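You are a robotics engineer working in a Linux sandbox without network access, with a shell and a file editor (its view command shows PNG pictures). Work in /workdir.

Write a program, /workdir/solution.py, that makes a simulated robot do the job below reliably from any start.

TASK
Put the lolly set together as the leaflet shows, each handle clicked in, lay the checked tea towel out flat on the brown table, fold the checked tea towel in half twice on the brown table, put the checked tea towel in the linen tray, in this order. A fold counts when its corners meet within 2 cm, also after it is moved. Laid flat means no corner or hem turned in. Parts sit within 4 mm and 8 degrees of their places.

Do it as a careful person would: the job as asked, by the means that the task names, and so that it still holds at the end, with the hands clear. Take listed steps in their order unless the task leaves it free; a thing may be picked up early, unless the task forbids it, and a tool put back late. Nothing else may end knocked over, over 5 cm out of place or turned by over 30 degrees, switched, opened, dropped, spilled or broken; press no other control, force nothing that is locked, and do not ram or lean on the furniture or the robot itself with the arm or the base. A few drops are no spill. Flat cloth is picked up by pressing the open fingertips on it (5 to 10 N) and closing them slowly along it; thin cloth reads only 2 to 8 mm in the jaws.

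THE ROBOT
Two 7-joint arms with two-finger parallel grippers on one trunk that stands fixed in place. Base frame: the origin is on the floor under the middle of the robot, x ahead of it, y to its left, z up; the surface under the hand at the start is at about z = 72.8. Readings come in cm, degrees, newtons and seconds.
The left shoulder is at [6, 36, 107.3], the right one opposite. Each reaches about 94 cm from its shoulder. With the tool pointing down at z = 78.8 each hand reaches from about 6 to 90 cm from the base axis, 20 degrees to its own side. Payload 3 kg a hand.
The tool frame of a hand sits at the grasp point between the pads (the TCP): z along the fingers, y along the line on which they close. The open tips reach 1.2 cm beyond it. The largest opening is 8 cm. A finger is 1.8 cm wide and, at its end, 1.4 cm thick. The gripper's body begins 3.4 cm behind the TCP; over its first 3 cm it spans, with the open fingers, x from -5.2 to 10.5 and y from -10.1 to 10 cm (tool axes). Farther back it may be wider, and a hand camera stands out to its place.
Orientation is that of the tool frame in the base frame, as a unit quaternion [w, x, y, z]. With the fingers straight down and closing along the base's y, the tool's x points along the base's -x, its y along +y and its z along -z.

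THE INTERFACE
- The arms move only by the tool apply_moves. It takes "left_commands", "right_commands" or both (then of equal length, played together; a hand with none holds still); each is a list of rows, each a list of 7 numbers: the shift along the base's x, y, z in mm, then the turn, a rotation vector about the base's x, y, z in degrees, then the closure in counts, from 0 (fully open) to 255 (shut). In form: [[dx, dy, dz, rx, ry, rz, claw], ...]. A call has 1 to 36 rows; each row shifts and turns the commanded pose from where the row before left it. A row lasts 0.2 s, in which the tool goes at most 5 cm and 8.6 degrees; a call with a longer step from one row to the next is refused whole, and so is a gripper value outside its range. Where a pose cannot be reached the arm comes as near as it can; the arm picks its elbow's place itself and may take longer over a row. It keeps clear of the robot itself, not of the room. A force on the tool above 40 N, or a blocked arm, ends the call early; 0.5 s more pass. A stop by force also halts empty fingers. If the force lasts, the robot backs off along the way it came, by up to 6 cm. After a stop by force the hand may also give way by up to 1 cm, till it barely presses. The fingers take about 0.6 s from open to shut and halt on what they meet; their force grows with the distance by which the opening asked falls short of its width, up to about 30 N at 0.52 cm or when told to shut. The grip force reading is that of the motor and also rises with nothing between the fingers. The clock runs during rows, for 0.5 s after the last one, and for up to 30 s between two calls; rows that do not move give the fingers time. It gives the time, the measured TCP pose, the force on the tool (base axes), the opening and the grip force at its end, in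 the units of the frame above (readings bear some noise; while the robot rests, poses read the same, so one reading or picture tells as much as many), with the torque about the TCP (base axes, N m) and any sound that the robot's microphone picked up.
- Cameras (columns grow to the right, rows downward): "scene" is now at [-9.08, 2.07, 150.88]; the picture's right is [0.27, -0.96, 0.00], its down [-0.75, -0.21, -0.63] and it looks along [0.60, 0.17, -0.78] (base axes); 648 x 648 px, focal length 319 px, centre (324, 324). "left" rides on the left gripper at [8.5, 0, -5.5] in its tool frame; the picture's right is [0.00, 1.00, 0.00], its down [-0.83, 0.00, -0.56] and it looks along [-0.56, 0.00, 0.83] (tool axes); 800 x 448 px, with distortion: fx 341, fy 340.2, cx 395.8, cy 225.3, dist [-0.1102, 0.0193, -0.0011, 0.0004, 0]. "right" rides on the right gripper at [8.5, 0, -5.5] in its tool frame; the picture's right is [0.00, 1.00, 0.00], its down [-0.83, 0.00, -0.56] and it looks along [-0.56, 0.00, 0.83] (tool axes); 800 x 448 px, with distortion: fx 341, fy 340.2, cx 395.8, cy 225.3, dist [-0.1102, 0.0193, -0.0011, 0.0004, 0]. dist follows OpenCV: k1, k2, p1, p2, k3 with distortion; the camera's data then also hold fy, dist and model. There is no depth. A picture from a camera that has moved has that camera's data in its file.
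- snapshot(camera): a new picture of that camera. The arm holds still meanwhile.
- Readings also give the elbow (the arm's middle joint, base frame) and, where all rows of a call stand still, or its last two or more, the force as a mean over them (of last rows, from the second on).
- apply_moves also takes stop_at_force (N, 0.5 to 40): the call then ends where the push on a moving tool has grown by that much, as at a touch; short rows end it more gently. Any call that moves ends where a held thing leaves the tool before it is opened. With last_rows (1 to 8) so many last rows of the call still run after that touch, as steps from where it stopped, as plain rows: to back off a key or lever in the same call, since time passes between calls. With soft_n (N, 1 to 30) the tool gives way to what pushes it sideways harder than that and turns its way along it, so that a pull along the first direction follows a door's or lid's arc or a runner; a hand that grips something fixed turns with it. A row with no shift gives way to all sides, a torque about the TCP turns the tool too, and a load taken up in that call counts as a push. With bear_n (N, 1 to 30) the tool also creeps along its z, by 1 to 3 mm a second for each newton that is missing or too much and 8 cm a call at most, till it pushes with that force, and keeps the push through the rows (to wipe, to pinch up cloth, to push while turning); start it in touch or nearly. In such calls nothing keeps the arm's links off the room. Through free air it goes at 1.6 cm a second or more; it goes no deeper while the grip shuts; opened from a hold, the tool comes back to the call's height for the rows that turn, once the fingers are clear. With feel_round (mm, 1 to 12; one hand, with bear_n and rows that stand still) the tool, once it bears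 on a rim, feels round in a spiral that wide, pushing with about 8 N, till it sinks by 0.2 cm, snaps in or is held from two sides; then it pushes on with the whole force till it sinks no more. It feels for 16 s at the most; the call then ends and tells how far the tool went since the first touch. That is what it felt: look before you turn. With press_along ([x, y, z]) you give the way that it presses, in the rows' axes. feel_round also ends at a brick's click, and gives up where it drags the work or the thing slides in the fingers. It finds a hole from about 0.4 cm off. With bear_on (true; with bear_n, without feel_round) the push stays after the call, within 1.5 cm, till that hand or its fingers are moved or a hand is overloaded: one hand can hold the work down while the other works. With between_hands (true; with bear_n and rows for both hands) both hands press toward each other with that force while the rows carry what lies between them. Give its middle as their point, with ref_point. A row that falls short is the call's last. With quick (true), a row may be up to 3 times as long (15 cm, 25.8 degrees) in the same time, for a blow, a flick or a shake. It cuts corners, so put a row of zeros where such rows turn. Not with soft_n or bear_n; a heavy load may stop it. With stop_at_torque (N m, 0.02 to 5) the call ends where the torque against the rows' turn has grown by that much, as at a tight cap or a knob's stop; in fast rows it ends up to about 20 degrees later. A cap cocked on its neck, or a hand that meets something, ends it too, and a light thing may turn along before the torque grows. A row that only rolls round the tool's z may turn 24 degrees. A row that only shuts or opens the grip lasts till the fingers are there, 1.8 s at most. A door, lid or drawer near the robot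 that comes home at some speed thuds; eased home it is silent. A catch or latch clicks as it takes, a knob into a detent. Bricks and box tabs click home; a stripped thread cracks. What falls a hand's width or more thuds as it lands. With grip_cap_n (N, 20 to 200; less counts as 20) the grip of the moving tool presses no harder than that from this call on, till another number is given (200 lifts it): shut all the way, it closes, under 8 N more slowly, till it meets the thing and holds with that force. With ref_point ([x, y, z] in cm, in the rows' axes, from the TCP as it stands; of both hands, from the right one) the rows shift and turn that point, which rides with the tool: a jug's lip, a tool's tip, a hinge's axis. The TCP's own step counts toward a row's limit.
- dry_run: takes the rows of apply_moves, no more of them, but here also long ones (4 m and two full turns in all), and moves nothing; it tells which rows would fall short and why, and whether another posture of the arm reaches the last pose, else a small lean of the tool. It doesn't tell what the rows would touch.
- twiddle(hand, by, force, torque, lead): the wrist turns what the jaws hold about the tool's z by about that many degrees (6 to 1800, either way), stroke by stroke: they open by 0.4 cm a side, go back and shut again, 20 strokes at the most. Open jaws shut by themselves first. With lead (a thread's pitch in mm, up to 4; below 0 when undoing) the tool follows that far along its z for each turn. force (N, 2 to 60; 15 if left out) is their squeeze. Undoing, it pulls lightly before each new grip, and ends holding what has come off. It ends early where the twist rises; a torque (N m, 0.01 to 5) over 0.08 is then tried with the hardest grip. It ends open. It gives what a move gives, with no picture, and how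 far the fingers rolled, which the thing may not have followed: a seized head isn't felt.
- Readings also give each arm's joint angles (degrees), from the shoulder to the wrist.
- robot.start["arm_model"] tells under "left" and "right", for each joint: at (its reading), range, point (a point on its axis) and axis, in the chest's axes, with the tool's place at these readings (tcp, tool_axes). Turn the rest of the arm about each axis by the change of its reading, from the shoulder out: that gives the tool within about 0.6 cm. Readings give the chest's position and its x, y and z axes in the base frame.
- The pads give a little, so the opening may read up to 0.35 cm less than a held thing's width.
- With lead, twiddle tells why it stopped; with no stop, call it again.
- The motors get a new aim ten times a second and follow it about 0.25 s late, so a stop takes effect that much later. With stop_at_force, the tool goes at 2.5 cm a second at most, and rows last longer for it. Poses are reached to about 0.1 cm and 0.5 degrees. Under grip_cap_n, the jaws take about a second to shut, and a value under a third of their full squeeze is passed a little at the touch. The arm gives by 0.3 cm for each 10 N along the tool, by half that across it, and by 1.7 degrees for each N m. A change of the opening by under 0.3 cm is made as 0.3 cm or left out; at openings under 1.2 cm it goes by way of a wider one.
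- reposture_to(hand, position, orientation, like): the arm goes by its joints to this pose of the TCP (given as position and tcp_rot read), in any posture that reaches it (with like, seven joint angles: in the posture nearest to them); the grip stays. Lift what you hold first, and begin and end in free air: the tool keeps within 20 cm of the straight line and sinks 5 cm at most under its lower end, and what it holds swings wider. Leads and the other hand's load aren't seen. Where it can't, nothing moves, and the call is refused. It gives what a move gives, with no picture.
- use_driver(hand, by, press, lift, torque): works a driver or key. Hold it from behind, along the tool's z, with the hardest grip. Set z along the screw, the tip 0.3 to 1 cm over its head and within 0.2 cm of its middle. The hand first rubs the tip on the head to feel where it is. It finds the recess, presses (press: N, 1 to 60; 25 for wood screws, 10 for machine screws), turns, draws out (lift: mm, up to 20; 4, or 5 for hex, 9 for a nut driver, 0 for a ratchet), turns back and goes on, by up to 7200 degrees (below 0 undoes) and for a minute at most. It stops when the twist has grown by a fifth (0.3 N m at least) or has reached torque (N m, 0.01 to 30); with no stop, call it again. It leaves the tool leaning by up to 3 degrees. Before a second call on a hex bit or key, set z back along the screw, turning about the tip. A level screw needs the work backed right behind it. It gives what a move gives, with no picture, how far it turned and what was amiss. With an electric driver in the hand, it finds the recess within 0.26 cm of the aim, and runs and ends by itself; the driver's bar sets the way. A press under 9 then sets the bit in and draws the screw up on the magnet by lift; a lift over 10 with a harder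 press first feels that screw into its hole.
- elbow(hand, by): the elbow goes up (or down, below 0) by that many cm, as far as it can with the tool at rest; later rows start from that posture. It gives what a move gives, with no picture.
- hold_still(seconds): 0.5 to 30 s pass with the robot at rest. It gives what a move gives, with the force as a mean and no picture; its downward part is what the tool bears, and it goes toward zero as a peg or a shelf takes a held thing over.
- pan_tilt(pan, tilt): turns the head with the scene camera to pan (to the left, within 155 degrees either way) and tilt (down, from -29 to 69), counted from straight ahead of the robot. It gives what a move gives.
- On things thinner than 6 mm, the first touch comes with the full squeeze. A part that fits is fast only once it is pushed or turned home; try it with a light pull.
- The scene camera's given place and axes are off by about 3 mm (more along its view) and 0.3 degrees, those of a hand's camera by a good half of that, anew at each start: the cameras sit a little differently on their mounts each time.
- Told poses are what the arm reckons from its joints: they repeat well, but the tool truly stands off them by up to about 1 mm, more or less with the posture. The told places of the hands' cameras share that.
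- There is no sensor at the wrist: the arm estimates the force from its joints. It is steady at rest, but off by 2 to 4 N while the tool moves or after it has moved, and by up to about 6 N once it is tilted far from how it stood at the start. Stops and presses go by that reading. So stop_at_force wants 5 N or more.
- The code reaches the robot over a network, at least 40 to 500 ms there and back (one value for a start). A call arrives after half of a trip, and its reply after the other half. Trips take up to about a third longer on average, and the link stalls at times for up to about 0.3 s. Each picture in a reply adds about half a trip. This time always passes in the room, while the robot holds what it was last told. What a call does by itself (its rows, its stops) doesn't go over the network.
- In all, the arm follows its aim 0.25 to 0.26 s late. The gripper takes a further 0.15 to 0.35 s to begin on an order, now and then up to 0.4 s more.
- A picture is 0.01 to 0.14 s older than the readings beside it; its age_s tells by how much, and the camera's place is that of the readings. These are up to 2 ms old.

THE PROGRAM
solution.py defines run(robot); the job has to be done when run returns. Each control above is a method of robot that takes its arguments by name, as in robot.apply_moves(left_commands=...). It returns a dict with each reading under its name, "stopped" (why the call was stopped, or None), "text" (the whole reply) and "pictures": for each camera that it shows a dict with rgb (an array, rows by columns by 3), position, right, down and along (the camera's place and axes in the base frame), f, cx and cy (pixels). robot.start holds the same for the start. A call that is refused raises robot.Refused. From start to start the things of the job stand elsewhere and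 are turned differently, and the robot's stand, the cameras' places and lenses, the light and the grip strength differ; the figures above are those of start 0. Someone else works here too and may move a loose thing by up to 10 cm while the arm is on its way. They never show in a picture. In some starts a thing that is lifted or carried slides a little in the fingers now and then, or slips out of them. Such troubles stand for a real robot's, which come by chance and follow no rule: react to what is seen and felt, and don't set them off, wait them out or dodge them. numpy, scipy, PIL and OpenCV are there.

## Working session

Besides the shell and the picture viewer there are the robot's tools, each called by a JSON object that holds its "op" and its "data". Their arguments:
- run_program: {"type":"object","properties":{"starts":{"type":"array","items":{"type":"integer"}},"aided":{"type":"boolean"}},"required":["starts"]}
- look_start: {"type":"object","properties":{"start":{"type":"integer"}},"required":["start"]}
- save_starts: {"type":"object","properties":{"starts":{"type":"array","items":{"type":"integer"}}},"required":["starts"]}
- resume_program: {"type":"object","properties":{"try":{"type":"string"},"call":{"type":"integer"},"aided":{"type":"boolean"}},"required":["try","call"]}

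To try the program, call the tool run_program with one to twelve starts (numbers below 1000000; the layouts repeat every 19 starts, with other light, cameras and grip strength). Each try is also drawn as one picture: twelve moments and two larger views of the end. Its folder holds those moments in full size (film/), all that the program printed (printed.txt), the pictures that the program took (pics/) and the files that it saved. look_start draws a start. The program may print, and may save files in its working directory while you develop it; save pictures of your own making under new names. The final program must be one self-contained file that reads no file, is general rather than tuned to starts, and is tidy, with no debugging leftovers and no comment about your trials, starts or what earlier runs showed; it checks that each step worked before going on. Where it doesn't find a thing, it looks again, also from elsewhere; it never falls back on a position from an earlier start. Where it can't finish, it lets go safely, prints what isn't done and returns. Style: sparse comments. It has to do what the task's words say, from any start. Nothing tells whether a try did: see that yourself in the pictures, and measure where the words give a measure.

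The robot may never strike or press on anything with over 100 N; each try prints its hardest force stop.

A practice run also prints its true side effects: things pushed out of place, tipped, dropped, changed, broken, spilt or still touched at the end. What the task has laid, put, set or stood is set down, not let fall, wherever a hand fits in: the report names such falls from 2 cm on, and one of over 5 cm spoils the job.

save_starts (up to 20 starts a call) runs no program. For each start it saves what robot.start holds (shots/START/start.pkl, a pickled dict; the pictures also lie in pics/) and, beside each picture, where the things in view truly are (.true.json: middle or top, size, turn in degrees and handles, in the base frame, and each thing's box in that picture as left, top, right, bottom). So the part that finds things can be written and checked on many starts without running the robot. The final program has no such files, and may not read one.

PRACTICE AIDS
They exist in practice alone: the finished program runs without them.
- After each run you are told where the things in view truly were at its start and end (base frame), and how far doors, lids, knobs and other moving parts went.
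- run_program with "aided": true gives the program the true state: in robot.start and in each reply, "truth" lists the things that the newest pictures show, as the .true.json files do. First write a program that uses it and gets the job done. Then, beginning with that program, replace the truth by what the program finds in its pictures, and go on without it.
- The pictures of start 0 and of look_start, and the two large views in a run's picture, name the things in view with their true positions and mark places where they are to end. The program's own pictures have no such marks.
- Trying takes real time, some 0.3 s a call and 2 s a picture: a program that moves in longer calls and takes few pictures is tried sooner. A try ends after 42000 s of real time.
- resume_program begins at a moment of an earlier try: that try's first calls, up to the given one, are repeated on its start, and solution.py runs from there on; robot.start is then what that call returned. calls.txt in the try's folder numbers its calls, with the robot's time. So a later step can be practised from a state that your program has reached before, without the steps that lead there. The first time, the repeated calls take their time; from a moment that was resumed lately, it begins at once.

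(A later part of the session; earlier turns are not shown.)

View /workdir/dev/a.png

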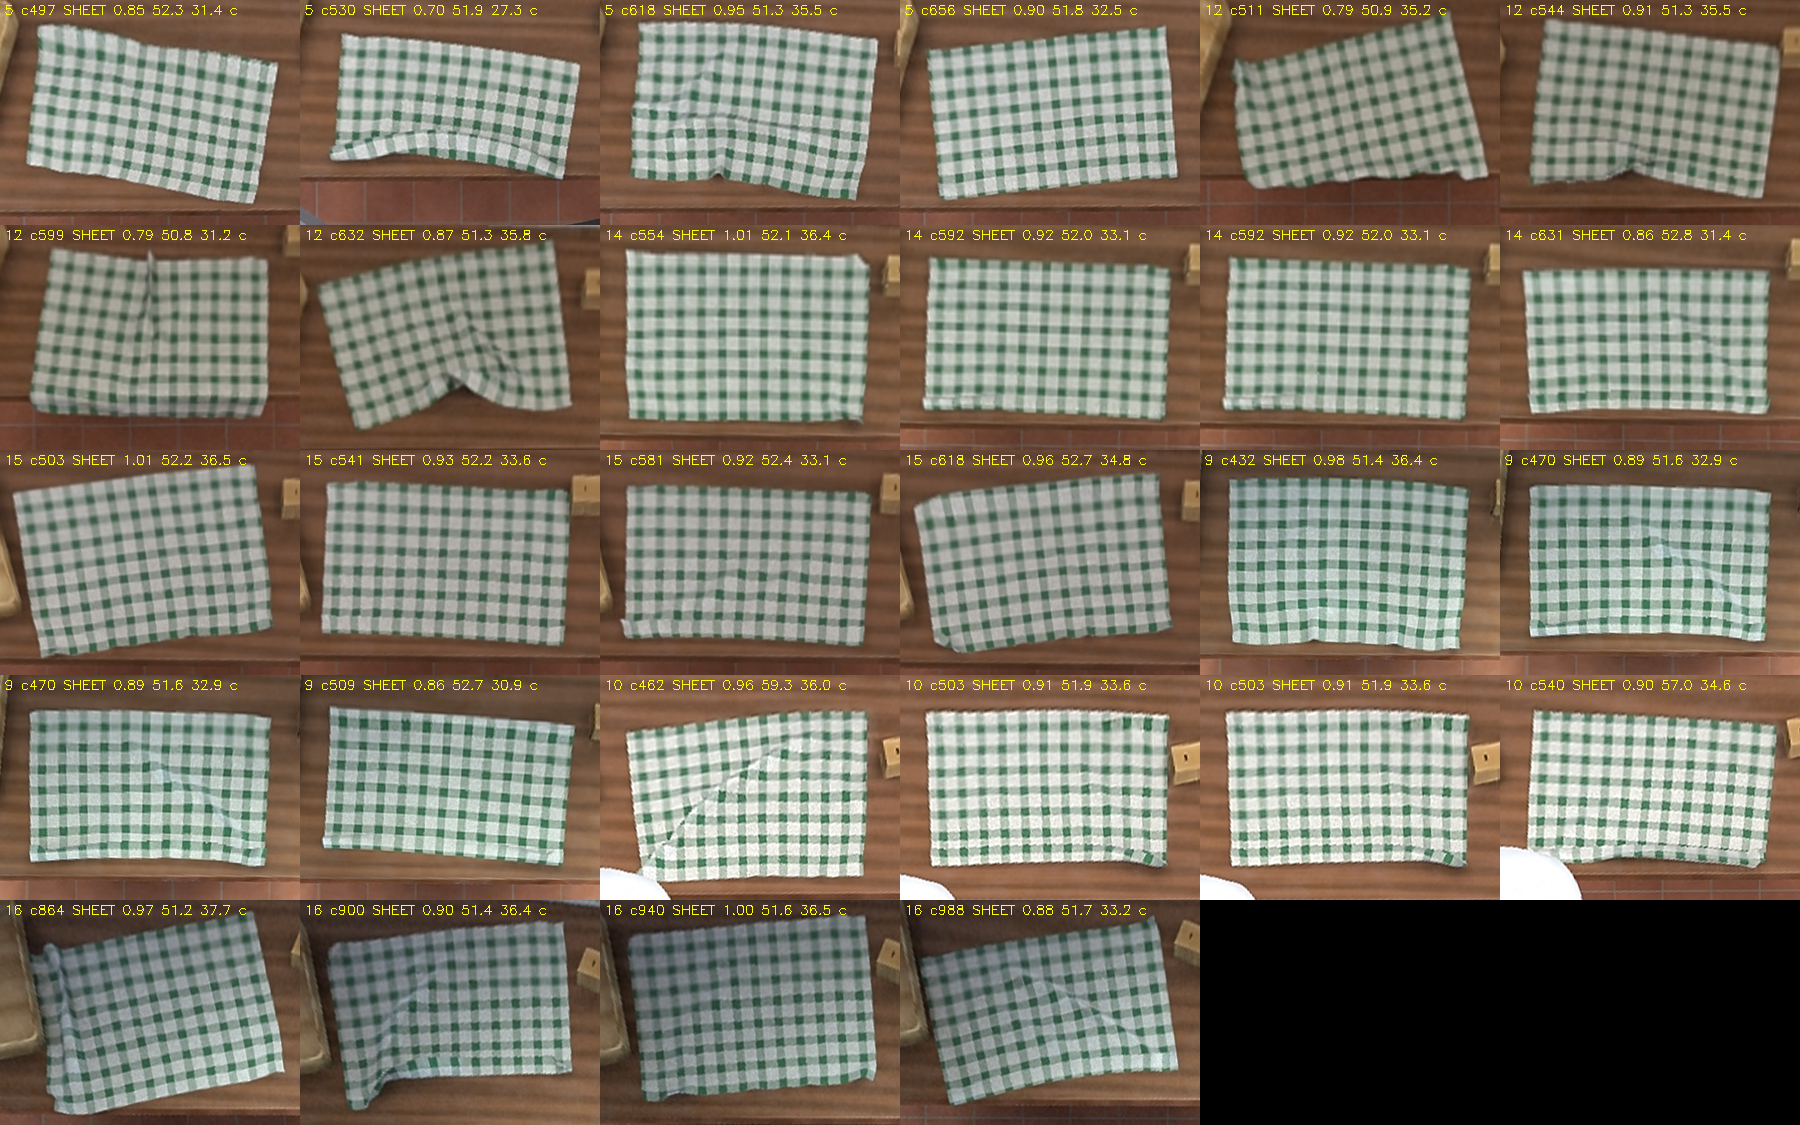

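```bash
cd /workdir/dev; cat xt.py xj.py ctx.py; head -c 1500 xh.py; cat ../src/05_rig.py
```

```text
def show(rig,tag,hs=HANDS):
    for h in ([hs] if isinstance(hs,str) else hs): log(tag,h,rig.place(h),rig.force(h),rig.opening(h),rig.state[h+'_finger_force'])
    if extra(rig): log('     ',extra(rig))
def run(robot):
    import traceback
    LIMIT[0]=PAR.get("limit",900); room=restore(robot)
    try: experiment(room,room.rig)
    except Exception as e: log(*[l.strip()[:150] for l in traceback.format_exc().splitlines() if "File" in l or not l.startswith(" ")][-4:]); print('EXC',repr(e)[:80])
def sheet(S,tag=""):
    outline = S.overview(); pose, length, width, dents = outline.sheet()
    c=true(S, f"SHEET {outline.area/LONG/SHORT:.2f} {tag} {length:.1f} {width:.1f} corners {dents[:, 0]} hems {dents[:, 4:-4].max(1)} |", None)
    if len(c): log("   true sides", sides_of(c))
    return outline, apply(pose, np.sign(CORNERS) * [width / 2, length / 2, 0])
def touch(S, grips):
    room, rig, (_, plan) = S.room, S.rig, S.pinch_plan(grips)
    if plan is None: raise Failure("the hands cannot get at the towel")
    return touch_plan(S, plan, grips)
def touch_plan(S, plan, grips):
    room, rig = S.room, S.rig
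    rig.asked.update({hand: grip[2] for hand, grip in grips.items()})
    room.travel({h: shifted(s.tool, 5 * Z) for h, s in plan.items()}, {h: s.joints for h, s in plan.items()})
    rig.move_both({h: shifted(s.tool, 1.3 * Z) for h, s in plan.items()}, speed=0.5, settle=0, stop_at_force=7)
    for hand, stance in plan.items():
        rig.probe(hand, shifted(stance.tool, -0.6 * Z), 0.16, 6)
    log("touch", *(f"{h} {rig.place(h)[2] - s.tool[2, 3]:.2f} {rig.force(h)} lean {angle_between(s.tool[:3, 2], -Z):.0f}" for h, s in plan.items()))
    return plan
def splay(S, hand, spot, ridge, w0=3.0, f=4):
    rig = S.rig; S.room.park([OTHER[hand]])
    touch(S, {hand: (spot, ridge, w0)})
    rows = []
    for rig.asked[hand] in [w0, w0, *np.linspace(w0, OPEN, 10), OPEN, OPEN]: rows.append(rig.row(hand))
    st = rig.send({hand: rows}, bear_n=f, press_along=[0, 0, -1])
    log("splay", hand, st, rig.force(hand), S.tips(hand)[2] - S.room.z)
    rig.move(hand, shifted(rig.pose(hand), 5 * Z), speed=1.5)
def wipe(S, hand, end, way, length=13, f=2, width=0.0, far=32):
    rig, other = S.rig, OTHER[hand]
    grips = {other: (end - far * way, -way, 0.0), hand: (end, way, width)}
    _, plan = S.pinch_plan(grips)
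    if plan is None: return log("no plan")
    plan[hand].tool = shifted(plan[hand].tool, -length * way)
    touch_plan(S, plan, grips)
    rig.send({other: [rig.row(other)] * 4}, bear_n=12, bear_on=True, press_along=[0, 0, -1])
    goal = shifted(rig.pose(hand), length * way)
    for share in (0.5, 1):
        st = rig.move(hand, blend(rig.pose(hand), goal, share), speed=0.7, settle=0, bear_n=f, press_along=[0, 0, -1])
        log("wipe", hand, st, rig.force(hand), rig.force(other), S.tips(hand)[2] - S.room.z)
    rig.move_both({h: shifted(rig.pose(h), 5 * Z) for h in HANDS}, speed=1.5)
def peek(S, hand, tip, inward, tag):
    S.close_view(hand, tip + 3 * inward, inward, 20); true(S, "PEEK " + tag, None)
def slide(S, pose, by):
    rig = S.rig
    touch(S, {h: (apply(pose, [0, 14 * SIDE[h], 0]), pose[:3, 0], 0.0) for h in HANDS})
    rig.move_both({h: shifted(rig.pose(h), by) for h in HANDS}, speed=0.8, settle=2, bear_n=4, press_along=[0, 0, -1])
    rig.move_both({h: shifted(rig.pose(h), 5 * Z) for h in HANDS}, speed=1.5)
    return shifted(pose, by)
def ridge(S, half, *stops):
    return {h: [(S.at(ahead, SIDE[h] * half, height), S.way(0, -SIDE[h])) for ahead, height in stops] for h in HANDS}
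def flip(S, pose):
    rig, m, half = S.rig, PAR.get("m", 2.5), PAR.get("half", 20)
    S.pinch({h: (apply(pose, [SHORT / 2 - m, half * SIDE[h], 0]), -SIDE[h] * pose[:3, 1], PAR.get("w", 2.0)) for h in HANDS})
    true(S, "PEEK held", "right")
    S.carry(ridge(S, half - 0.2, (-2, 12), (-12, 36), (18, 38), (22, 34)), speed=2.5, smooth=3); rig.rest(1.5)
    true(S, f"PEEK up {rig.force('left')} {rig.force('right')}")
    S.carry(ridge(S, half - 0.2, (14, 28), (-11, 5), (-16, 0.6)), speed=2.5, smooth=3)
    true(S, "PEEK laid", "right")
    S.release(HANDS, 3.0)
def skim(S, hand, start, way, length, lift=0.08, width=0.0):
    rig = S.rig
    touch(S, {hand: (start, way, width)})
    tool = shifted(rig.pose(hand), lift * Z)
    st = rig.move(hand, [tool, tool, shifted(tool, length / 2 * way)], speed=0.7, settle=0)
    true(S, f"PEEK mid {st} {rig.force(hand)} {S.tips(hand)[2] - S.room.z:.2f}", hand)
    st = rig.move(hand, shifted(tool, length * way), speed=0.7, settle=1)
    rig.move(hand, shifted(tool, length * way + 6 * Z), speed=1.5)
    true(S, f"PEEK after {st}", hand)
def experiment(room,rig):
    S=Spreading(room); room.tray=Thing(TRAY_WALLS,room.tray.pose)
    outline, corners = sheet(S); pose = outline.sheet()[0]
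    pose = slide(S, pose, (S.edge - 4 + SHORT / 2 - apply(inverse(S.site), pose[:3, 3])[0]) * S.way(1, 0))
    flip(S, pose)
    outline, corners = sheet(S); pose = outline.sheet()[0]
    for left, lift in ((22, 0.1), (-22, 0.2), (12, 0.1), (-12, 0.2), (0, 0.1)):
        hand = "left" if left > 0 else "right"; room.park([OTHER[hand]]); inward = pose[:3, 0]
        try: skim(S, hand, apply(pose, [-SHORT / 2 + 9, left, 0]), -inward, 14, lift)
        except Failure as t: log(t)
    sheet(S)
# usage: ctx.py RUNGLOB...  -> writes /tmp/ctx.py with restore(robot); context chosen by the scene camera's focal length
from tools import *
def plain(x):
    if isinstance(x,np.ndarray): return ('nd',x.shape,np.round(x,6).ravel().tolist())
    if isinstance(x,dict): return {k:plain(v) for k,v in x.items()}
    if isinstance(x,(list,tuple)): return type(x)(plain(v) for v in x)
    if isinstance(x,np.generic): return x.item()
    return x
C={}
for r in sys.argv[1:]:
    fs=glob.glob(rundir(r)+'/pics/*_scene.json'); j=json.load(open(fs[0])); k=json.load(open(glob.glob(rundir(r)+'/pics/*_left.json')[0]))
    C[(j['f'],k['f'],k['cx'])]=plain(load_room(r).d)
print(list(C))
open('/tmp/ctx.py','w').write(f'''
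CTX={C!r}
def restore(robot):
    def un(x):
        if isinstance(x,tuple) and len(x)==3 and x[0]=='nd': return np.array(x[2]).reshape(x[1])
        if isinstance(x,dict): return {{k:un(v) for k,v in x.items()}}
        if isinstance(x,(list,tuple)): return type(x)(un(v) for v in x)
        return x
    robot=Spy(robot); a,b=(robot.snapshot(camera=c)["pictures"][c] for c in ("scene","left"))
    d=un(CTX[min(CTX,key=lambda k:norm(np.subtract(k,(a['f'],b['f'],b['cx']))))])
    rig=Rig.__new__(Rig); rig.robot=robot; rig.arms={{h:Arm(d['start'],h) for h in HANDS}}
    rig.mounts,rig.mount_errors=d['mounts'],d['errors']; rig.rest()
    rig.asked={{h:0.0 if rig.state[h+'_finger_force']>10 else rig.opening(h) for h in HANDS}}
    SH={{s.name:s for s in (MOULD,HANDLE,FUNNEL,STAND,BLOCK,TRAY,LEAFLET,TABLE)}}
    room=Room(rig); t=lambda x:None if x is None else Thing(SH[x[0]],x[1])
    for k in ("table","tray","leaflet","stand","block"): setattr(room,k,t(d[k]))
    room.loose=[t(x) for x in d['loose']]; room.seated={{k:t(x) for k,x in d['seated'].items()}}; room.heap=d['heap']; room.felt=True
    robot.start=d['start']; dump(room,'room0.pkl')
    return room
''')
def sheet(S,tag=""):
    outline = S.overview(); pose, length, width, dents = outline.sheet()
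    c=true(S, f"SHEET {outline.area/LONG/SHORT:.2f} {tag} {length:.1f} {width:.1f} corners {dents[:, 0]} hems {dents[:, 4:-4].max(1)} |", None)
    if len(c): log("   true sides", sides_of(c))
    return outline, apply(pose, np.sign(CORNERS) * [width / 2, length / 2, 0])
def touch(S, grips):
    room, rig, (_, plan) = S.room, S.rig, S.pinch_plan(grips)
    if plan is None: raise Failure("the hands cannot get at the towel")
    return touch_plan(S, plan, grips)
def touch_plan(S, plan, grips):
    room, rig = S.room, S.rig
    rig.asked.update({hand: grip[2] for hand, grip in grips.items()})
    room.travel({h: shifted(s.tool, 5 * Z) for h, s in plan.items()}, {h: s.joints for h, s in plan.items()})
    rig.move_both({h: shifted(s.tool, 1.3 * Z) for h, s in plan.items()}, speed=0.5, settle=0, stop_at_force=7)
    for hand, stance in plan.items():
        rig.probe(hand, shifted(stance.tool, -0.6 * Z), 0.16, 6)
    log("touch", *(f"{h} {rig.place(h)[2] - s.tool[2, 3]:.2f} {rig.force(h)} lean {angle_between(s.tool[:3, 2], -Z):.0f}" for h, s in plan.items()))
    return plan
def splay(S, hand, spot, ridge, w0=3.0, f=4):
    rig = S.rig; S.room.park([OTHER[hand]])
    touch(S, {hand: (spot, ridge, w0)})
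    rows = []
    for rig.asked[hand] in [w0, w0, *np.linspace(w0, OPEN, 10), OPEN, OPEN]: rows.append(rig.row(hand))
    st = rig.send({hand: rows}, bear_n=f, press_along=[0, 0, -1])
    lclass Rig:
    """The robot, driven by absolute poses."""

    def __init__(self, robot):
        self.robot = robot
        self.state = robot.start
        self.arms = {h: Arm(robot.start, h) for h in HANDS}
        self.asked = {h: OPEN for h in HANDS}
        self.mounts = {h: inverse(self.pose(h)) @ self.shoot(h).told for h in HANDS}
        self.mount_errors = {h: np.eye(4) for h in HANDS}

    def pose(self, hand):
        return read_pose(self.state, hand)

    def place(self, hand):
        return np.array(self.state[hand + "_position"], float)

    def opening(self, hand):
        return float(self.state[hand + "_gripper_width"])

    def force(self, hand):
        return np.array(self.state[hand + "_wrist_force"], float)

    def heard(self, *sounds):
        return any(line.startswith("heard") and sound in line for line in self.state["text"].splitlines() for sound in sounds)

    def joints(self, hand):
        return np.array(self.state[hand + "_joint angles"], float)

    def shoot(self, camera):
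        return Picture(self.robot.snapshot(camera=camera)["pictures"][camera], camera)

    def look(self, camera):
        picture = self.shoot(camera)
        if camera in HANDS:
            picture.tool, picture.opening = picture.told @ inverse(self.mounts[camera]), self.opening(camera)
            picture.pose = picture.told @ self.mount_errors[camera]
        return picture

    def row(self, hand, shift=(0, 0, 0), turn=(0, 0, 0)):
        claw = float(np.clip(255 * (1 - self.asked[hand] / OPEN), 0, 255))
        return [*(10.0 * float(s) for s in shift), *map(float, turn), claw]

    def send(self, rows, **options):
        self.state = self.robot.apply_moves(**{h + "_commands": r for h, r in rows.items()}, **options)
        return self.state["stopped"]

    def play(self, tracks, widths=None, **options):
        """Runs through one pose a row for each hand, and one opening if given; returns why it stopped early, or None."""
        count = len(next(iter(tracks.values())))
        for first in range(0, count, 36):
            rows = {}
            for hand, track in tracks.items():
                now, rows[hand] = self.pose(hand), []
                for k, goal in enumerate(track[first:first + 36], first):
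                    shift, turn = goal[:3, 3] - now[:3, 3], rotvec(goal[:3, :3] @ now[:3, :3].T)
                    share = 1 / max(1, norm(shift) / 4.95, norm(turn) / 8.55)
                    self.asked[hand] = widths[k] if widths else self.asked[hand]
                    rows[hand].append(self.row(hand, shift * share, turn * share))
                    now = blend(now, goal, share)
            stopped = self.send(rows, **options)
            if stopped:
                return stopped
        return None

    def move_both(self, goals, speed=4.0, turn=8.0, settle=1, smooth=1, **options):
        """Straight moves through each hand's list of poses, in step with each other, averaged over `smooth` rows."""
        ways = {h: [self.pose(h)] + (g if isinstance(g, list) else [g]) for h, g in goals.items()}
        tracks = {h: [] for h in ways}
        for leg in range(len(next(iter(ways.values()))) - 1):
            spans = np.array([gap(way[leg], way[leg + 1]) for way in ways.values()])
            count = max(1, int(np.ceil((spans / [speed, turn]).max())))
            for hand, way in ways.items():
                tracks[hand] += [blend(way[leg], way[leg + 1], (k + 1) / count) for k in range(count)]
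        for hand, way in ways.items():
            track = np.array(way[:1] * (smooth - 1) + tracks[hand] + way[-1:] * (settle + smooth - 1))
            tracks[hand] = [frame(track[k - smooth:k, :3, 3].mean(0), track[k - 1, :3, :3]) for k in range(smooth, len(track) + 1)]
        return self.play(tracks, **options)

    def move(self, hand, goal, **options):
        return self.move_both({hand: goal}, **options)

    def probe(self, hand, goal, speed, force):
        """Moves toward the goal until something stops the hand twice at one place; tells whether it did."""
        for _ in range(6):
            before = self.place(hand)
            if not self.move(hand, goal, speed=speed, stop_at_force=force):
                return False
            if norm(self.place(hand) - before) < 0.15:
                break
            speed = min(speed, 0.16)
        return True

    def swing(self, ways, speed):
        """Follows each hand's poses, slowly where it sinks near the table, and ends in the posture of its last joints."""
        steps = np.array([[(*gap(a, b), (a[2, 3] - b[2, 3]) * (b[2, 3] < TABLE_HEIGHT + 16)) for a, b in zip(poses, poses[1:])]
                          for poses, _ in ways.values()])
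        rows = np.concatenate([[0], np.cumsum((steps / [speed, 8.2, 1.5]).max((0, 2)) + 1e-6)])
        marks = np.interp(np.linspace(0, rows[-1], int(rows[-1]) + 2)[1:-1], rows, np.arange(len(rows)))
        stopped = self.play({h: [blend(*poses[int(m):int(m) + 2], m % 1) for m in marks] + [poses[-1]] * 2
                             for h, (poses, _) in ways.items()})
        for hand, (poses, joints) in ways.items():
            drift = np.diff(self.arms[hand].balls([self.joints(hand), joints[-1]]), axis=0)[0]
            if not stopped and (norm(drift).max() > 9 or not self.is_at(hand, poses[-1])):
                if self.place(hand)[2] > TABLE_HEIGHT + 20:
                    self.reposture(hand, poses[-1], joints[-1])
                elif drift[3, 2] > 1:
                    self.state = self.robot.elbow(hand=hand, by=float(drift[3, 2]))
                    log("  elbow", hand, drift[3], np.diff(self.arms[hand].balls([self.joints(hand), joints[-1]]), axis=0)[0][3], gap(self.pose(hand), poses[-1]))  #D
        return stopped

    def is_at(self, hand, goal, within=0.5):
        shift, turn = gap(self.pose(hand), goal)
        return shift < within and turn < 6 * within

    def reposture(self, hand, goal, joints):
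        x, y, z, w = Rotation.from_matrix(goal[:3, :3]).as_quat().tolist()
        try:
            self.state = self.robot.reposture_to(hand=hand, position=goal[:3, 3].tolist(),
                                                 orientation=[w, x, y, z], like=joints.tolist())
        except self.robot.Refused:
            if not self.is_at(hand, goal):
                raise Failure(f"the {hand} arm finds no way to its goal") from None

    def grip(self, hands, width, wait=1, **options):
        hands = [hands] if isinstance(hands, str) else list(hands)
        for hand in hands:
            self.asked[hand] = width
        self.send({h: [self.row(h)] * (1 + wait) for h in hands}, **options)
        return self.opening(hands[0])

    def rest(self, seconds=0.5):
        self.state = self.robot.hold_still(seconds=seconds)

    def turn_head(self, pan, tilt):
        self.state = self.robot.pan_tilt(pan=float(pan), tilt=float(tilt))
```

```bash
cd /workdir; cat src/18_room.py
```

```text
class Room:
    """What stands where, and moves of the arms that keep clear of it."""

    def __init__(self, rig):
        self.rig = rig
        self.table = self.rim = self.tray = self.leaflet = self.stand = self.block = None
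        self.loose, self.seated, self.carried = [], {}, {}
        self.heap, self.felt = np.zeros((0, 3)), False

    @property
    def z(self):
        return TABLE_HEIGHT if self.table is None else self.table.pose[2, 3]

    def things(self, but=None):
        fixed = [self.tray, self.leaflet, self.stand, self.block]
        return [t for t in fixed + self.loose + list(self.seated.values()) if t is not None and t is not but]

    def obstacles(self, but=None):
        return np.vstack([np.zeros((1, 3))] + [t.skin for t in self.things(but)])

    def hand_room(self, parts, points):
        return min(clearance(parts, points), *(p.lowest - self.z for p in parts))

    def arm_room(self, hand, joints, points):
        balls = self.rig.arms[hand].balls(joints)[0]
        high = points[points[:, 2] > balls[:, 2].min() - ARM_RADIUS - 4]
        return norm(balls[:, None] - high).min(initial=balls[:, 2].min() - self.z) - ARM_RADIUS

    def room_between(self, joints):
        """Distance from each arm to the other arm and hand."""
        balls = {h: self.rig.arms[h].balls(joints[h])[0] for h in HANDS}
        room = norm(balls["left"][:, None] - balls["right"]).min() - 2 * ARM_RADIUS
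        for hand in HANDS:
            body = Thing(GRIPPER, self.rig.arms[hand].tool_at(joints[hand]))
            room = min(room, body.distance(balls[OTHER[hand]]).min() - ARM_RADIUS)
        return room

    def solids(self, hand, tool):
        parts = hand_parts(tool, self.rig.asked[hand])
        if hand in self.carried:
            shape, hold = self.carried[hand]
            parts.append(Thing(shape, tool @ inverse(hold)))
        return parts

    def raised(self, pose, level):
        return shifted(pose, max(0.0, self.z + level - pose[2, 3]) * Z)

    def ways(self, hand, start, goal):
        """Ways from one pose with its joints to another, which rise over what stands between.

        The tool turns as evenly turning joints would turn it. With a part in the hand, the ways that
        keep it low and far from the table's rim come first.
        """
        arm, relief, shares = self.rig.arms[hand], self.relief(), np.linspace(0, 1, 41)
        poses = np.array(arm.path(start[1], goal[1], start[0], goal[0], shares))
        solids = self.solids(hand, np.eye(4))
        cloud = np.unique(skin_of(solids).round(), axis=0) @ poses[:, :3, :3].transpose(0, 2, 1)
        tracks, (a, b), found = [poses[:, :3, 3]], poses[[0, -1], :3, 3], []
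        if hand in self.carried:
            for bulge, (early, late) in itertools.product((0, 7, -7, 14, -14, 21, -21), ((0, 1), (0, 0.5), (0.5, 1))):
                s = ramp(shares, early, late)[:, None]
                tracks.append(a + s * (b - a) + bulge * np.sin(np.pi * s) * unit(np.cross(b - a, Z)))
        for track, spare in itertools.product(tracks, (0, 8, 18)):
            points = track[:, None] + cloud
            lift = (self.z + relief(points) - points[..., 2]).max(1) + spare + 1.5 * (hand not in self.carried) * np.sin(np.pi * shares)
            lift = ndimage.maximum_filter1d(np.maximum(lift, 0), 3)
            track = track + (lift - 50 * np.abs(shares[:, None] - shares)).max(1, keepdims=True) * Z
            load = track + poses[:, :3, :3] @ solids[-1].middle
            risk = load[:, 2] + (0.7 * np.maximum(18 - self.rim_distance(load), 0) if hand in self.carried else 0)
            found.append((risk.max() + risk.mean() + 0.04 * norm(np.diff(load, axis=0)).sum() + 0.1 * spare, track))
        steps = np.clip(np.arange(-4, len(shares) + 4), 0, len(shares) - 1)
        for _, track in sorted(found, key=lambda way: way[0]):
            way = poses[steps]
            way[:, :3, 3] = np.vstack([np.linspace(a, track[0], 5)[:-1], track, np.linspace(track[-1], b, 5)[1:]])
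            joints, slack = arm.solve(way, start[1] + shares[steps, None] * (goal[1] - start[1]), 12)
            if slack.min() >= 0:
                yield way, joints

    def mutual_room(self, now, ways):
        room = 3.0
        for k in range(1, len(next(iter(ways.values()))[0]), 2):
            tools, joints = ({h: ways[h][part][k] if h in ways else now[h][part] for h in HANDS} for part in (0, 1))
            room = min(room, self.room_between(joints))
            if gap(*tools.values())[0] < 40:
                room = clearance(self.solids("left", tools["left"]), skin_of(self.solids("right", tools["right"])), room)
        return room

    def route(self, now, goals):
        """The first ways to the goals on which the arms have room, and that room."""
        points, chosen, least = self.obstacles(), {}, np.inf
        for hand in sorted(goals, key=lambda h: h not in self.carried):
            best = -np.inf, None
            for way in itertools.islice(self.ways(hand, now[hand], goals[hand]), 30):
                rooms = np.array([self.arm_room(hand, joints, points) for joints in way[1]])
                room = min(rooms[:7].min() + max(1.0, 1.5 - rooms[0]), rooms[7:-6].min(), rooms[-6:].min() + 1.0)
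                if room > best[0] and len(chosen) + 1 == len(goals):
                    room = min(room, self.mutual_room(now, {**chosen, hand: way}))
                if room > best[0] + 0.2:
                    best = room, way
                if room > 1.2:
                    break
            if best[1] is None:
                return best
            least, chosen[hand] = min(least, best[0]), best[1]
        return least, chosen

    def travel(self, goals, seeds=None):
        """Takes the hands to their goals, one after the other if need be."""
        rig, best, stops = self.rig, (-np.inf, []), {}
        for hand, goal in goals.items():
            (joints,), (slack,) = rig.arms[hand].solve(goal, (seeds or {}).get(hand))
            if slack < 0:
                raise Failure(f"a goal is out of the {hand} arm's reach")
            if not rig.is_at(hand, goal, 0.2):
                stops[hand] = goal, joints
        homes = {h: (self.home(h), rig.arms[h].solve(self.home(h))[0][0]) for h in stops if h not in self.carried}
        orders = [[stops] if stops else []]
        if len(stops) == 2:
            orders += [[{a: stops[a]}, {b: stops[b]}] for a, b in OTHER.items()]
            orders += [[{b: homes[b]}, {a: stops[a]}, {b: stops[b]}] for a, b in OTHER.items() if b in homes]
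        elif homes:
            orders.append([homes, stops])
        for posture, order in itertools.product((rig.joints, lambda h: rig.arms[h].solve(rig.pose(h))[0][0]), orders):
            now, legs, room = {h: (rig.pose(h), posture(h)) for h in HANDS}, [], np.inf
            for leg in order:
                free, ways = self.route(now, leg)
                now, legs, room = {**now, **leg}, legs + [ways], min(room, free)
            if room > best[0] + 0.3:
                best = room, legs
            if room > 1.0:
                break
        log("travel", list(goals), round(best[0], 1), [list(w) for w in best[1]]) if best[0] < 1.2 or len(best[1]) > 1 else 0  #D
        if best[0] < 0.3:
            raise Failure("there is no clear way for the arms")
        for ways in best[1]:
            [log("    high", h, *(round(f([self.solids(h, t)[-1].middle[2] - self.z for t in ways[h][0]]), 1) for f in (np.mean, np.max))) for h in ways if h in self.carried]  #D
            self.check(rig.swing(ways, 2.5 if set(ways) & set(self.carried) else 4.6), {h: way[0][-1] for h, way in ways.items()})

    def go(self, goals, **options):
        if not all(self.rig.is_at(h, goal, 0.05) for h, goal in goals.items()):
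            stopped = self.rig.move_both(goals, **options)
            if not stopped and not all(self.rig.is_at(h, goal, 0.3) for h, goal in goals.items()):
                stopped = self.rig.move_both(goals)
            self.check(stopped, goals)

    def check(self, stopped, goals):
        if stopped:
            raise Failure(f"a move was stopped: {stopped}")
        if not all(self.rig.is_at(h, goal, 0.6) for h, goal in goals.items()):
            log(self.rig.state["text"])  #D
            raise Failure("a hand did not get to its goal")

    def home(self, hand):
        return down([42, 50 * SIDE[hand], self.z + 48], 0, 20)

    def park(self, hands=HANDS):
        rig = self.rig
        for _ in range(4):
            with contextlib.suppress(Failure):
                return self.travel({h: self.home(h) for h in hands})
            log("PARK escape")  #D
            rig.move_both({h: [shifted(rig.pose(h), 4 * Z + out * unit(self.home(h)[:3, 3] - rig.place(h))) for out in (0, 7)]
                           for h in hands}, speed=1.5)
        raise Failure("the arms do not get clear")

    def vantage(self, hand, target, distance, yaw, lean=-12):
        """The reachable pose nearest to the wished one from which a hand's camera looks at the target."""
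        poses, costs = [], []
        for turn, tilt, scale in itertools.product((0, 20, -20, 45, -45), (0, 12, -12, 24, -24, 40), (1, 0.8, 1.2)):
            tool = down((0, 0, 0), yaw + turn, lean + tilt)
            camera = tool @ self.rig.mounts[hand]
            poses.append(shifted(tool, target - scale * distance * camera[:3, 2] - camera[:3, 3]))
            costs.append(abs(turn) + abs(tilt) + 60 * abs(scale - 1))
        joints, slack = self.rig.arms[hand].solve(poses)
        points = self.obstacles()
        for k in np.argsort(costs + 2 * np.maximum(22 - slack, 0)):
            if slack[k] > 3 and min(self.hand_room(hand_parts(poses[k], OPEN), points),
                                    self.arm_room(hand, joints[k], points),
                                    self.room_between({hand: joints[k], OTHER[hand]: self.rig.joints(OTHER[hand])})) > 2.5:
                return poses[k]
        return None

    def look_at(self, hand, target, distance, yaws, lean=-12):
        pictures = []
        for yaw in yaws:
            pose = self.vantage(hand, target, distance, yaw, lean)
            if pose is not None:
                self.travel({hand: pose})
                pictures.append(self.rig.look(hand))
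        return pictures

    def hidden(self, picture):
        """Pixels in which the robot or a thing hides the table."""
        rig, things = self.rig, hiders(picture, self.things(self.tray))
        arms = np.zeros((picture.height, picture.width), np.uint8)
        for hand in set(HANDS) - {picture.camera}:
            things += hand_parts(rig.pose(hand), rig.opening(hand))
            for ball in rig.arms[hand].balls(rig.joints(hand))[0]:
                Thing(BALL, frame(ball)).draw(picture, arms)
        return shadow(picture, things, 3) | (arms > 0)

    def towel_site(self, but=()):
        """The best place for the open towel, its long side across."""
        sites = np.array([frame((x, y, 0), rot(Z, turn)) for turn, x, y in
                          itertools.product(range(-9, 10, 3), np.arange(19, 27, 0.5), range(-8, 22))])
        corners = np.array([apply(site, CORNERS) for site in sites])
        points = apply(inverse(self.table.pose), np.vstack([t.skin for t in self.things() if t not in but]))
        points = points[points[:, 2] < 2]
        free = np.array([(np.abs(apply(inverse(site), points)) - CORNERS[0])[:, :2].max(1).min() for site in sites])
        reach = np.max([self.rig.arms[h].span(apply(self.table.pose, corners[:, k])) for k, h in enumerate(HANDS)], 0)
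        lacks = np.maximum([5 - free, 4.5 - corners[..., 0].min(1), (reach - 82) / 2], 0)
        k = np.argmin((lacks ** 2).sum(0) + 0.1 * reach)
        return self.table.pose @ sites[k]

    def rim_site(self, but=()):
        """The place on the table's rim, in front of the robot, behind which there is room for the towel folded once."""
        front = apply(inverse(self.table.pose), 15 * X)[1]
        sites = [self.table.pose @ frame((-1.2, front + left, 0)) for left in range(16)]
        points = skin_of(t for t in self.things() if t not in but)
        lacks = [max(4.5 - Thing(LANE, site).distance(points).min(), 0) for site in sites]
        cramps = [max(29 - self.elbow_room(site), 0) for site in sites]
        return sites[np.argmin(np.square(lacks) + np.square(cramps) + np.arange(16))]

    def elbow_room(self, site):
        return min(self.rig.arms[h].span(apply(site, [-3, 10.5 * SIDE[h], 0])) for h in HANDS)

    def calibrate_cameras(self):
        pictures = {h: [] for h in HANDS}
        for width in (5.0, 1.5):
            self.rig.grip(HANDS, width)
            for hand in HANDS:
                pictures[hand].append(self.rig.look(hand))
        for hand in HANDS:
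            error, share = calibrate_mount(pictures[hand])
            log("mount", error[:3, 3], share)  #D
            if share > 0.4:
                self.rig.mount_errors[hand] = error

    def find_furniture(self):
        for pan, tilt in ((0, 45), (15, 40), (-15, 50)):
            self.rig.turn_head(pan, tilt)
            picture = self.rig.look("scene")
            self.table = self.table or find_table(picture, self.z)
            if self.table:
                self.tray = self.tray or find_tray(picture, self.table)
                self.leaflet = self.leaflet or find_leaflet(picture, self.table)
                self.heap = find_heap(picture, self.table)
            if self.tray and self.leaflet:
                return
        if self.table is None:
            raise Failure("the table was not found")

    def feel_table(self, pictures):
        """Finds the table's height by a touch where the pictures show it bare."""
        plan, rig = Plan(self.table.pose, (0, 48), (-63, 10), 0.5), self.rig
        bare = np.max([plan.lay(p, colour_map(p, "brown")) for p in pictures], 0) > 0.5
        bare &= np.max([plan.lay(p, colour_map(p, c)) for p in pictures for c in ("orange", "green", "blue")], 0) < 0.5
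        taken = plan.points[morph(~bare, cv2.MORPH_OPEN, 1)]
        spots, rim, free = self.free_spots((40, 68), (-60, 10))
        free = np.min([free, cKDTree(taken).query(spots)[0], 2 * rim], 0)
        tools = [down(spots[k] + TIP * Z, yaw) for k in np.argsort(-free)[:12] for yaw in (0, 30, -30, 60, -60, 90)]
        points, rig.asked["right"] = np.vstack([self.obstacles(), taken + 6 * Z]), 1.5
        touch = max((tool for tool, slack in zip(tools, rig.arms["right"].solve([shifted(t, 16 * Z) for t in tools])[1])
                     if slack > 8), key=lambda tool: clearance(hand_parts(tool, 1.5), points), default=tools[0])
        self.travel({"right": shifted(touch, 16 * Z)})
        rig.move("right", shifted(touch, 2.5 * Z), speed=0.5, stop_at_force=8)
        if not rig.probe("right", shifted(touch, -2.5 * Z), 0.2, 6) or not rig.is_at("right", touch, 2.4):
            raise Failure("the table is not where it was seen")
        rise, self.felt = (rig.place("right")[2] - touch[2, 3]) * Z, True
        for thing in [self.table] + self.things():
            thing.pose = shifted(thing.pose, rise)
        self.go({"right": shifted(touch, 16 * Z)})

    def rim_distance(self, points):
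        local = apply(inverse(self.table.pose), points)
        return np.min([local[:, 0], 70 - local[:, 0], 64 - np.abs(local[:, 1])], 0)

    def free_spots(self, xs, ys):
        """Places on the table and the distance of each from its rim and from the nearest thing."""
        spots = Plan(frame(self.z * Z), xs, ys, 2.0).points.reshape(-1, 3)
        taken = cKDTree(np.vstack([self.obstacles(), self.heap])[:, :2])
        return spots, self.rim_distance(spots), taken.query(spots[:, :2])[0]

    def relief(self):
        """A function that tells how high over the table a hand has to keep at given points."""
        plan = Plan(frame(), (0, 140), (-130, 130), 1.0)
        heights = np.full(plan.points.shape[:2], 2.0, np.float32)
        points = np.vstack([self.obstacles() + 2 * Z, self.heap + 1.5 * Z])
        columns, rows = np.clip(plan.cells(points).round().astype(int), 0, (139, 259)).T
        np.maximum.at(heights, (rows, columns), points[:, 2] - self.z)
        heights = cv2.dilate(heights, disc(2))
        return lambda places: sample(heights, plan.cells(places), cv2.INTER_NEAREST)
```

```bash
cd /workdir; cat src/00_core.py | sed -n 1,274p
```

```text
"""Assembles the lolly set, then spreads the tea towel, folds it twice and lays it in the tray.

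Lengths are in cm and angles in degrees; poses are 4x4 matrices in the base frame.
"""
import contextlib
import functools
import itertools

import cv2
import numpy as np
from scipy import ndimage, optimize
from scipy.spatial import ConvexHull, cKDTree
from scipy.spatial.transform import Rotation

HANDS = ("left", "right")
OTHER = {"left": "right", "right": "left"}
SIDE = {"left": 1.0, "right": -1.0}
X, Y, Z = np.eye(3)
OPEN = 8.0
TIP = 1.2
ARM_RADIUS = 7.0


class Failure(Exception):
    """A step did not work."""


# ---------------------------------------------------------------- geometry

def unit(v):
    v = np.asarray(v, float)
    return v / np.maximum(np.linalg.norm(v, axis=-1, keepdims=True), 1e-12)


def norm(v):
    return np.linalg.norm(v, axis=-1)


def heading(degrees):
    return np.array([np.cos(np.radians(degrees)), np.sin(np.radians(degrees)), 0.0])


def bearing(v):
    return float(np.degrees(np.arctan2(v[1], v[0])))


def wrap(degrees, period=360.0):
    return (degrees + period / 2) % period - period / 2


def angle_between(a, b):
    return float(np.degrees(np.arccos(np.clip(unit(a) @ unit(b), -1, 1))))


def at_height(p, z):
    return np.array([p[0], p[1], z], float)


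def rot(axis, degrees):
    return cv2.Rodrigues(unit(axis) * np.radians(degrees))[0]


def rotvec(R):
    return Rotation.from_matrix(R).as_rotvec(degrees=True)


def frame(p=(0, 0, 0), R=None):
    T = np.eye(4)
    T[:3, 3] = p
    if R is not None:
        T[:3, :3] = R
    return T


def inverse(T):
    return frame(-T[:3, :3].T @ T[:3, 3], T[:3, :3].T)


def apply(T, points):
    return np.asarray(points, float) @ T[:3, :3].T + T[:3, 3]


def shifted(T, by):
    return frame(T[:3, 3] + by, T[:3, :3])


def backed(T, by):
    return shifted(T, -by * T[:3, 2])


def twist(v):
    """Small motion from three shifts and a rotation vector."""
    return frame(v[:3], cv2.Rodrigues(np.radians(np.asarray(v[3:6], float)))[0])


def aim(p, along, x_side):
    """Frame at p whose z points along `along`, with its x toward `x_side`."""
    z = unit(along)
    y = unit(np.cross(z, x_side))
    return frame(p, np.column_stack([np.cross(y, z), y, z]))


def down(p, yaw=0.0, lean=0.0):
    """Tool pointing down with its camera at the back of `yaw`; `lean` swings the tips forward."""
    ahead = heading(yaw)
    c, s = np.cos(np.radians(lean)), np.sin(np.radians(lean))
    return aim(p, s * ahead - c * Z, -c * ahead - s * Z)


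def gap(A, B):
    return float(norm(A[:3, 3] - B[:3, 3])), float(norm(rotvec(A[:3, :3] @ B[:3, :3].T)))


def blend(A, B, share):
    turn = rotvec(B[:3, :3] @ A[:3, :3].T) * share
    return frame(A[:3, 3] + share * (B[:3, 3] - A[:3, 3]), cv2.Rodrigues(np.radians(turn))[0] @ A[:3, :3])


# ---------------------------------------------------------------- pictures

class Picture:
    def __init__(self, data, camera):
        self.rgb = np.ascontiguousarray(data["rgb"])
        self.camera, self.tool, self.opening = camera, None, OPEN
        self.told = aim(data["position"], data["along"], data["right"])
        self.pose = self.told
        self.focal = np.array([data["f"], data.get("fy", data["f"])], float)
        self.centre = np.array([data["cx"], data["cy"]], float) - 0.5
        self.dist = np.array(data.get("dist", np.zeros(5)), float)
        self.height, self.width = self.rgb.shape[:2]
        self.cache = {}

    @property
    def eye(self):
        return self.pose[:3, 3]

    def _distort(self, n):
        k1, k2, p1, p2, _ = self.dist
        x, y = n[..., 0], n[..., 1]
        r2 = np.minimum(x * x + y * y, 4.0)
        gain = 1 + k1 * r2 + k2 * r2 * r2
        return np.stack([x * gain + 2 * p1 * x * y + p2 * (r2 + 2 * x * x),
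                         y * gain + p1 * (r2 + 2 * y * y) + 2 * p2 * x * y], -1)

    def depth(self, points):
        return (np.asarray(points, float) - self.eye) @ self.pose[:3, 2]

    def project(self, points):
        local = (np.asarray(points, float) - self.eye) @ self.pose[:3, :3]
        flat = np.clip(local[..., :2] / np.maximum(local[..., 2:], 1e-3), -12, 12)
        return self._distort(flat) * self.focal + self.centre

    def rays(self, pixels):
        seen = (np.asarray(pixels, float) - self.centre) / self.focal
        n = seen.copy()
        for _ in range(12 if self.dist.any() else 0):
            n += seen - self._distort(n)
        return unit(np.concatenate([n, np.ones_like(n[..., :1])], -1) @ self.pose[:3, :3].T)

    def on_plane(self, pixels, point, normal=Z):
        rays = self.rays(pixels)
        return self.eye + rays * (((point - self.eye) @ normal) / (rays @ normal))[..., None]

    def on_level(self, pixels, z):
        return self.on_plane(pixels, z * Z)

    def inside(self, pixels, margin=0):
        u, v = pixels[..., 0], pixels[..., 1]
        return (u >= margin) & (v >= margin) & (u <= self.width - 1 - margin) & (v <= self.height - 1 - margin)


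def sample(image, pixels, mode=cv2.INTER_LINEAR):
    pixels = np.asarray(pixels, np.float32)
    grid = pixels if pixels.ndim == 3 else pixels.reshape(1, -1, 2)
    return cv2.remap(image, grid, None, mode).reshape(pixels.shape[:-1] + image.shape[2:])


def triangulate(eyes, rays):
    """The point nearest to all rays, and its greatest distance from one."""
    across = [np.eye(3) - np.outer(r, r) for r in rays]
    point = np.linalg.lstsq(sum(across), sum(a @ e for a, e in zip(across, eyes)), rcond=None)[0]
    return point, max(norm(a @ (point - e)) for a, e in zip(across, eyes))


# ---------------------------------------------------------------- arms

class Arm:
    """Kinematics of one arm, for choosing poses and postures that it reaches with ease."""

    def __init__(self, start, hand):
        model = start["arm_model"][hand]
        chest = frame(start["chest position"], np.array(start["chest axes"]).T)
        self.zero = np.array(model["at"], float)
        self.low, self.high = np.array(model["range"], float).T
        self.points = apply(chest, model["point"])
        self.axes = unit(np.array(model["axis"]) @ chest[:3, :3].T)
        self.tool = read_pose(start, hand)
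        self.shoulder = self.points[0]
        self.rest = self.zero * [0, 0, 0, 1, 0, 1, 0]
        self.skews = np.array([np.cross(np.eye(3), a) for a in self.axes])

    def forward(self, joints):
        turns = np.radians(np.atleast_2d(joints) - self.zero)
        R, p = np.tile(np.eye(3), (len(turns), 1, 1)), np.zeros((len(turns), 3))
        points, axes = [], []
        for turn, point, axis, K in zip(turns.T[..., None, None], self.points, self.axes, self.skews):
            points.append(R @ point + p)
            axes.append(R @ axis)
            R = R @ (np.eye(3) + np.sin(turn) * K + (1 - np.cos(turn)) * (K @ K))
            p = points[-1] - R @ point
        return R @ self.tool[:3, 3] + p, R @ self.tool[:3, :3], np.stack(points, 1), np.stack(axes, 1)

    def tool_at(self, joints):
        p, R, _, _ = self.forward(joints)
        return frame(p[0], R[0])

    def balls(self, joints):
        """Centres of balls of ARM_RADIUS that cover the arm down to the wrist."""
        _, tool, points, axes = self.forward(joints)
        shoulder, elbow, wrist, flange = (points[:, k] for k in (1, 3, 5, 6))
        lines = ((shoulder, elbow, 4), (elbow, wrist, 6), (wrist - 3 * axes[:, 5], wrist + 3 * axes[:, 5], 2),
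                 (flange - 12 * tool[..., 2], flange - 8 * tool[..., 2], 2))
        return np.concatenate([np.linspace(a, b, n, axis=1) for a, b, n in lines], 1)

    def span(self, points):
        return norm((points - self.shoulder)[..., :2])

    def roll_room(self, joints):
        return min(joints[6] - self.low[6], self.high[6] - joints[6])

    def path(self, first, last, start, goal, shares):
        """Poses from `start` to `goal` while the joints turn evenly from `first` to `last`."""
        poses = [frame(p, R) for p, R in zip(*self.forward(first + shares[:, None] * (last - first))[:2])]
        errors = inverse(poses[0]) @ start, inverse(poses[-1]) @ goal
        return [pose @ blend(*errors, share) for pose, share in zip(poses, shares)]

    def solve(self, poses, seed=None, rounds=40):
        """Joint angles for each pose and their distance from the limits (below 0: out of reach)."""
        poses = np.asarray(poses).reshape(-1, 4, 4)
        if seed is None:
            q = np.tile(self.rest, (len(poses), 1))
            out = poses[:, :3, 3] - self.shoulder
            q[:, 0] = np.degrees(np.arctan2(out[:, 1], out[:, 0])) * np.sign(self.axes[0, 2])
            _, R, _, axes = self.forward(q)
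            quat = Rotation.from_matrix(poses[:, :3, :3] @ R.transpose(0, 2, 1)).as_quat()
            roll = 2 * np.degrees(np.arctan2((quat[:, :3] * axes[:, 6]).sum(1), quat[:, 3]))
            middle = (self.low[6] + self.high[6]) / 2
            q[:, 6] = middle + wrap(roll - middle)
        else:
            q = np.broadcast_to(seed, (len(poses), 7)).astype(float)
        for k in range(rounds + 1):
            p, R, points, axes = self.forward(q)
            turn = Rotation.from_matrix(poses[:, :3, :3] @ R.transpose(0, 2, 1)).as_rotvec()
            error = np.hstack([(poses[:, :3, 3] - p) / 40, turn])
            if k == rounds:
                break
            J = np.concatenate([np.cross(axes, p[:, None] - points) / 40, axes], 2).transpose(0, 2, 1)
            ease = (self.rest - q) * [0, 0, 0.3, 0, 0.03, 0, 0]
            ease += 0.5 * (np.maximum(self.low + 25 - q, 0) - np.maximum(q - self.high + 25, 0))
            ease = np.radians(ease)[..., None] * (k < rounds - 6)
            step = ease + J.transpose(0, 2, 1) @ np.linalg.solve(
                J @ J.transpose(0, 2, 1) + 0.002 * np.eye(6), error[..., None] - J @ ease)
            step = np.degrees(step[..., 0])
            q = np.clip(q + step / np.maximum(np.abs(step).max(1, keepdims=True) / 20, 1), self.low, self.high)
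        slack = np.minimum(q - self.low, self.high - q)
        slack[:, 3] = np.minimum(slack[:, 3], q[:, 3] - 30)
        return q, np.where(norm(error) < 0.004, slack.min(1), -1.0 - 100 * norm(error))


def read_pose(reply, hand):
    w, x, y, z = reply[hand + "_tcp_rot"]
    return frame(reply[hand + "_position"], Rotation.from_quat([x, y, z, w]).as_matrix())
```

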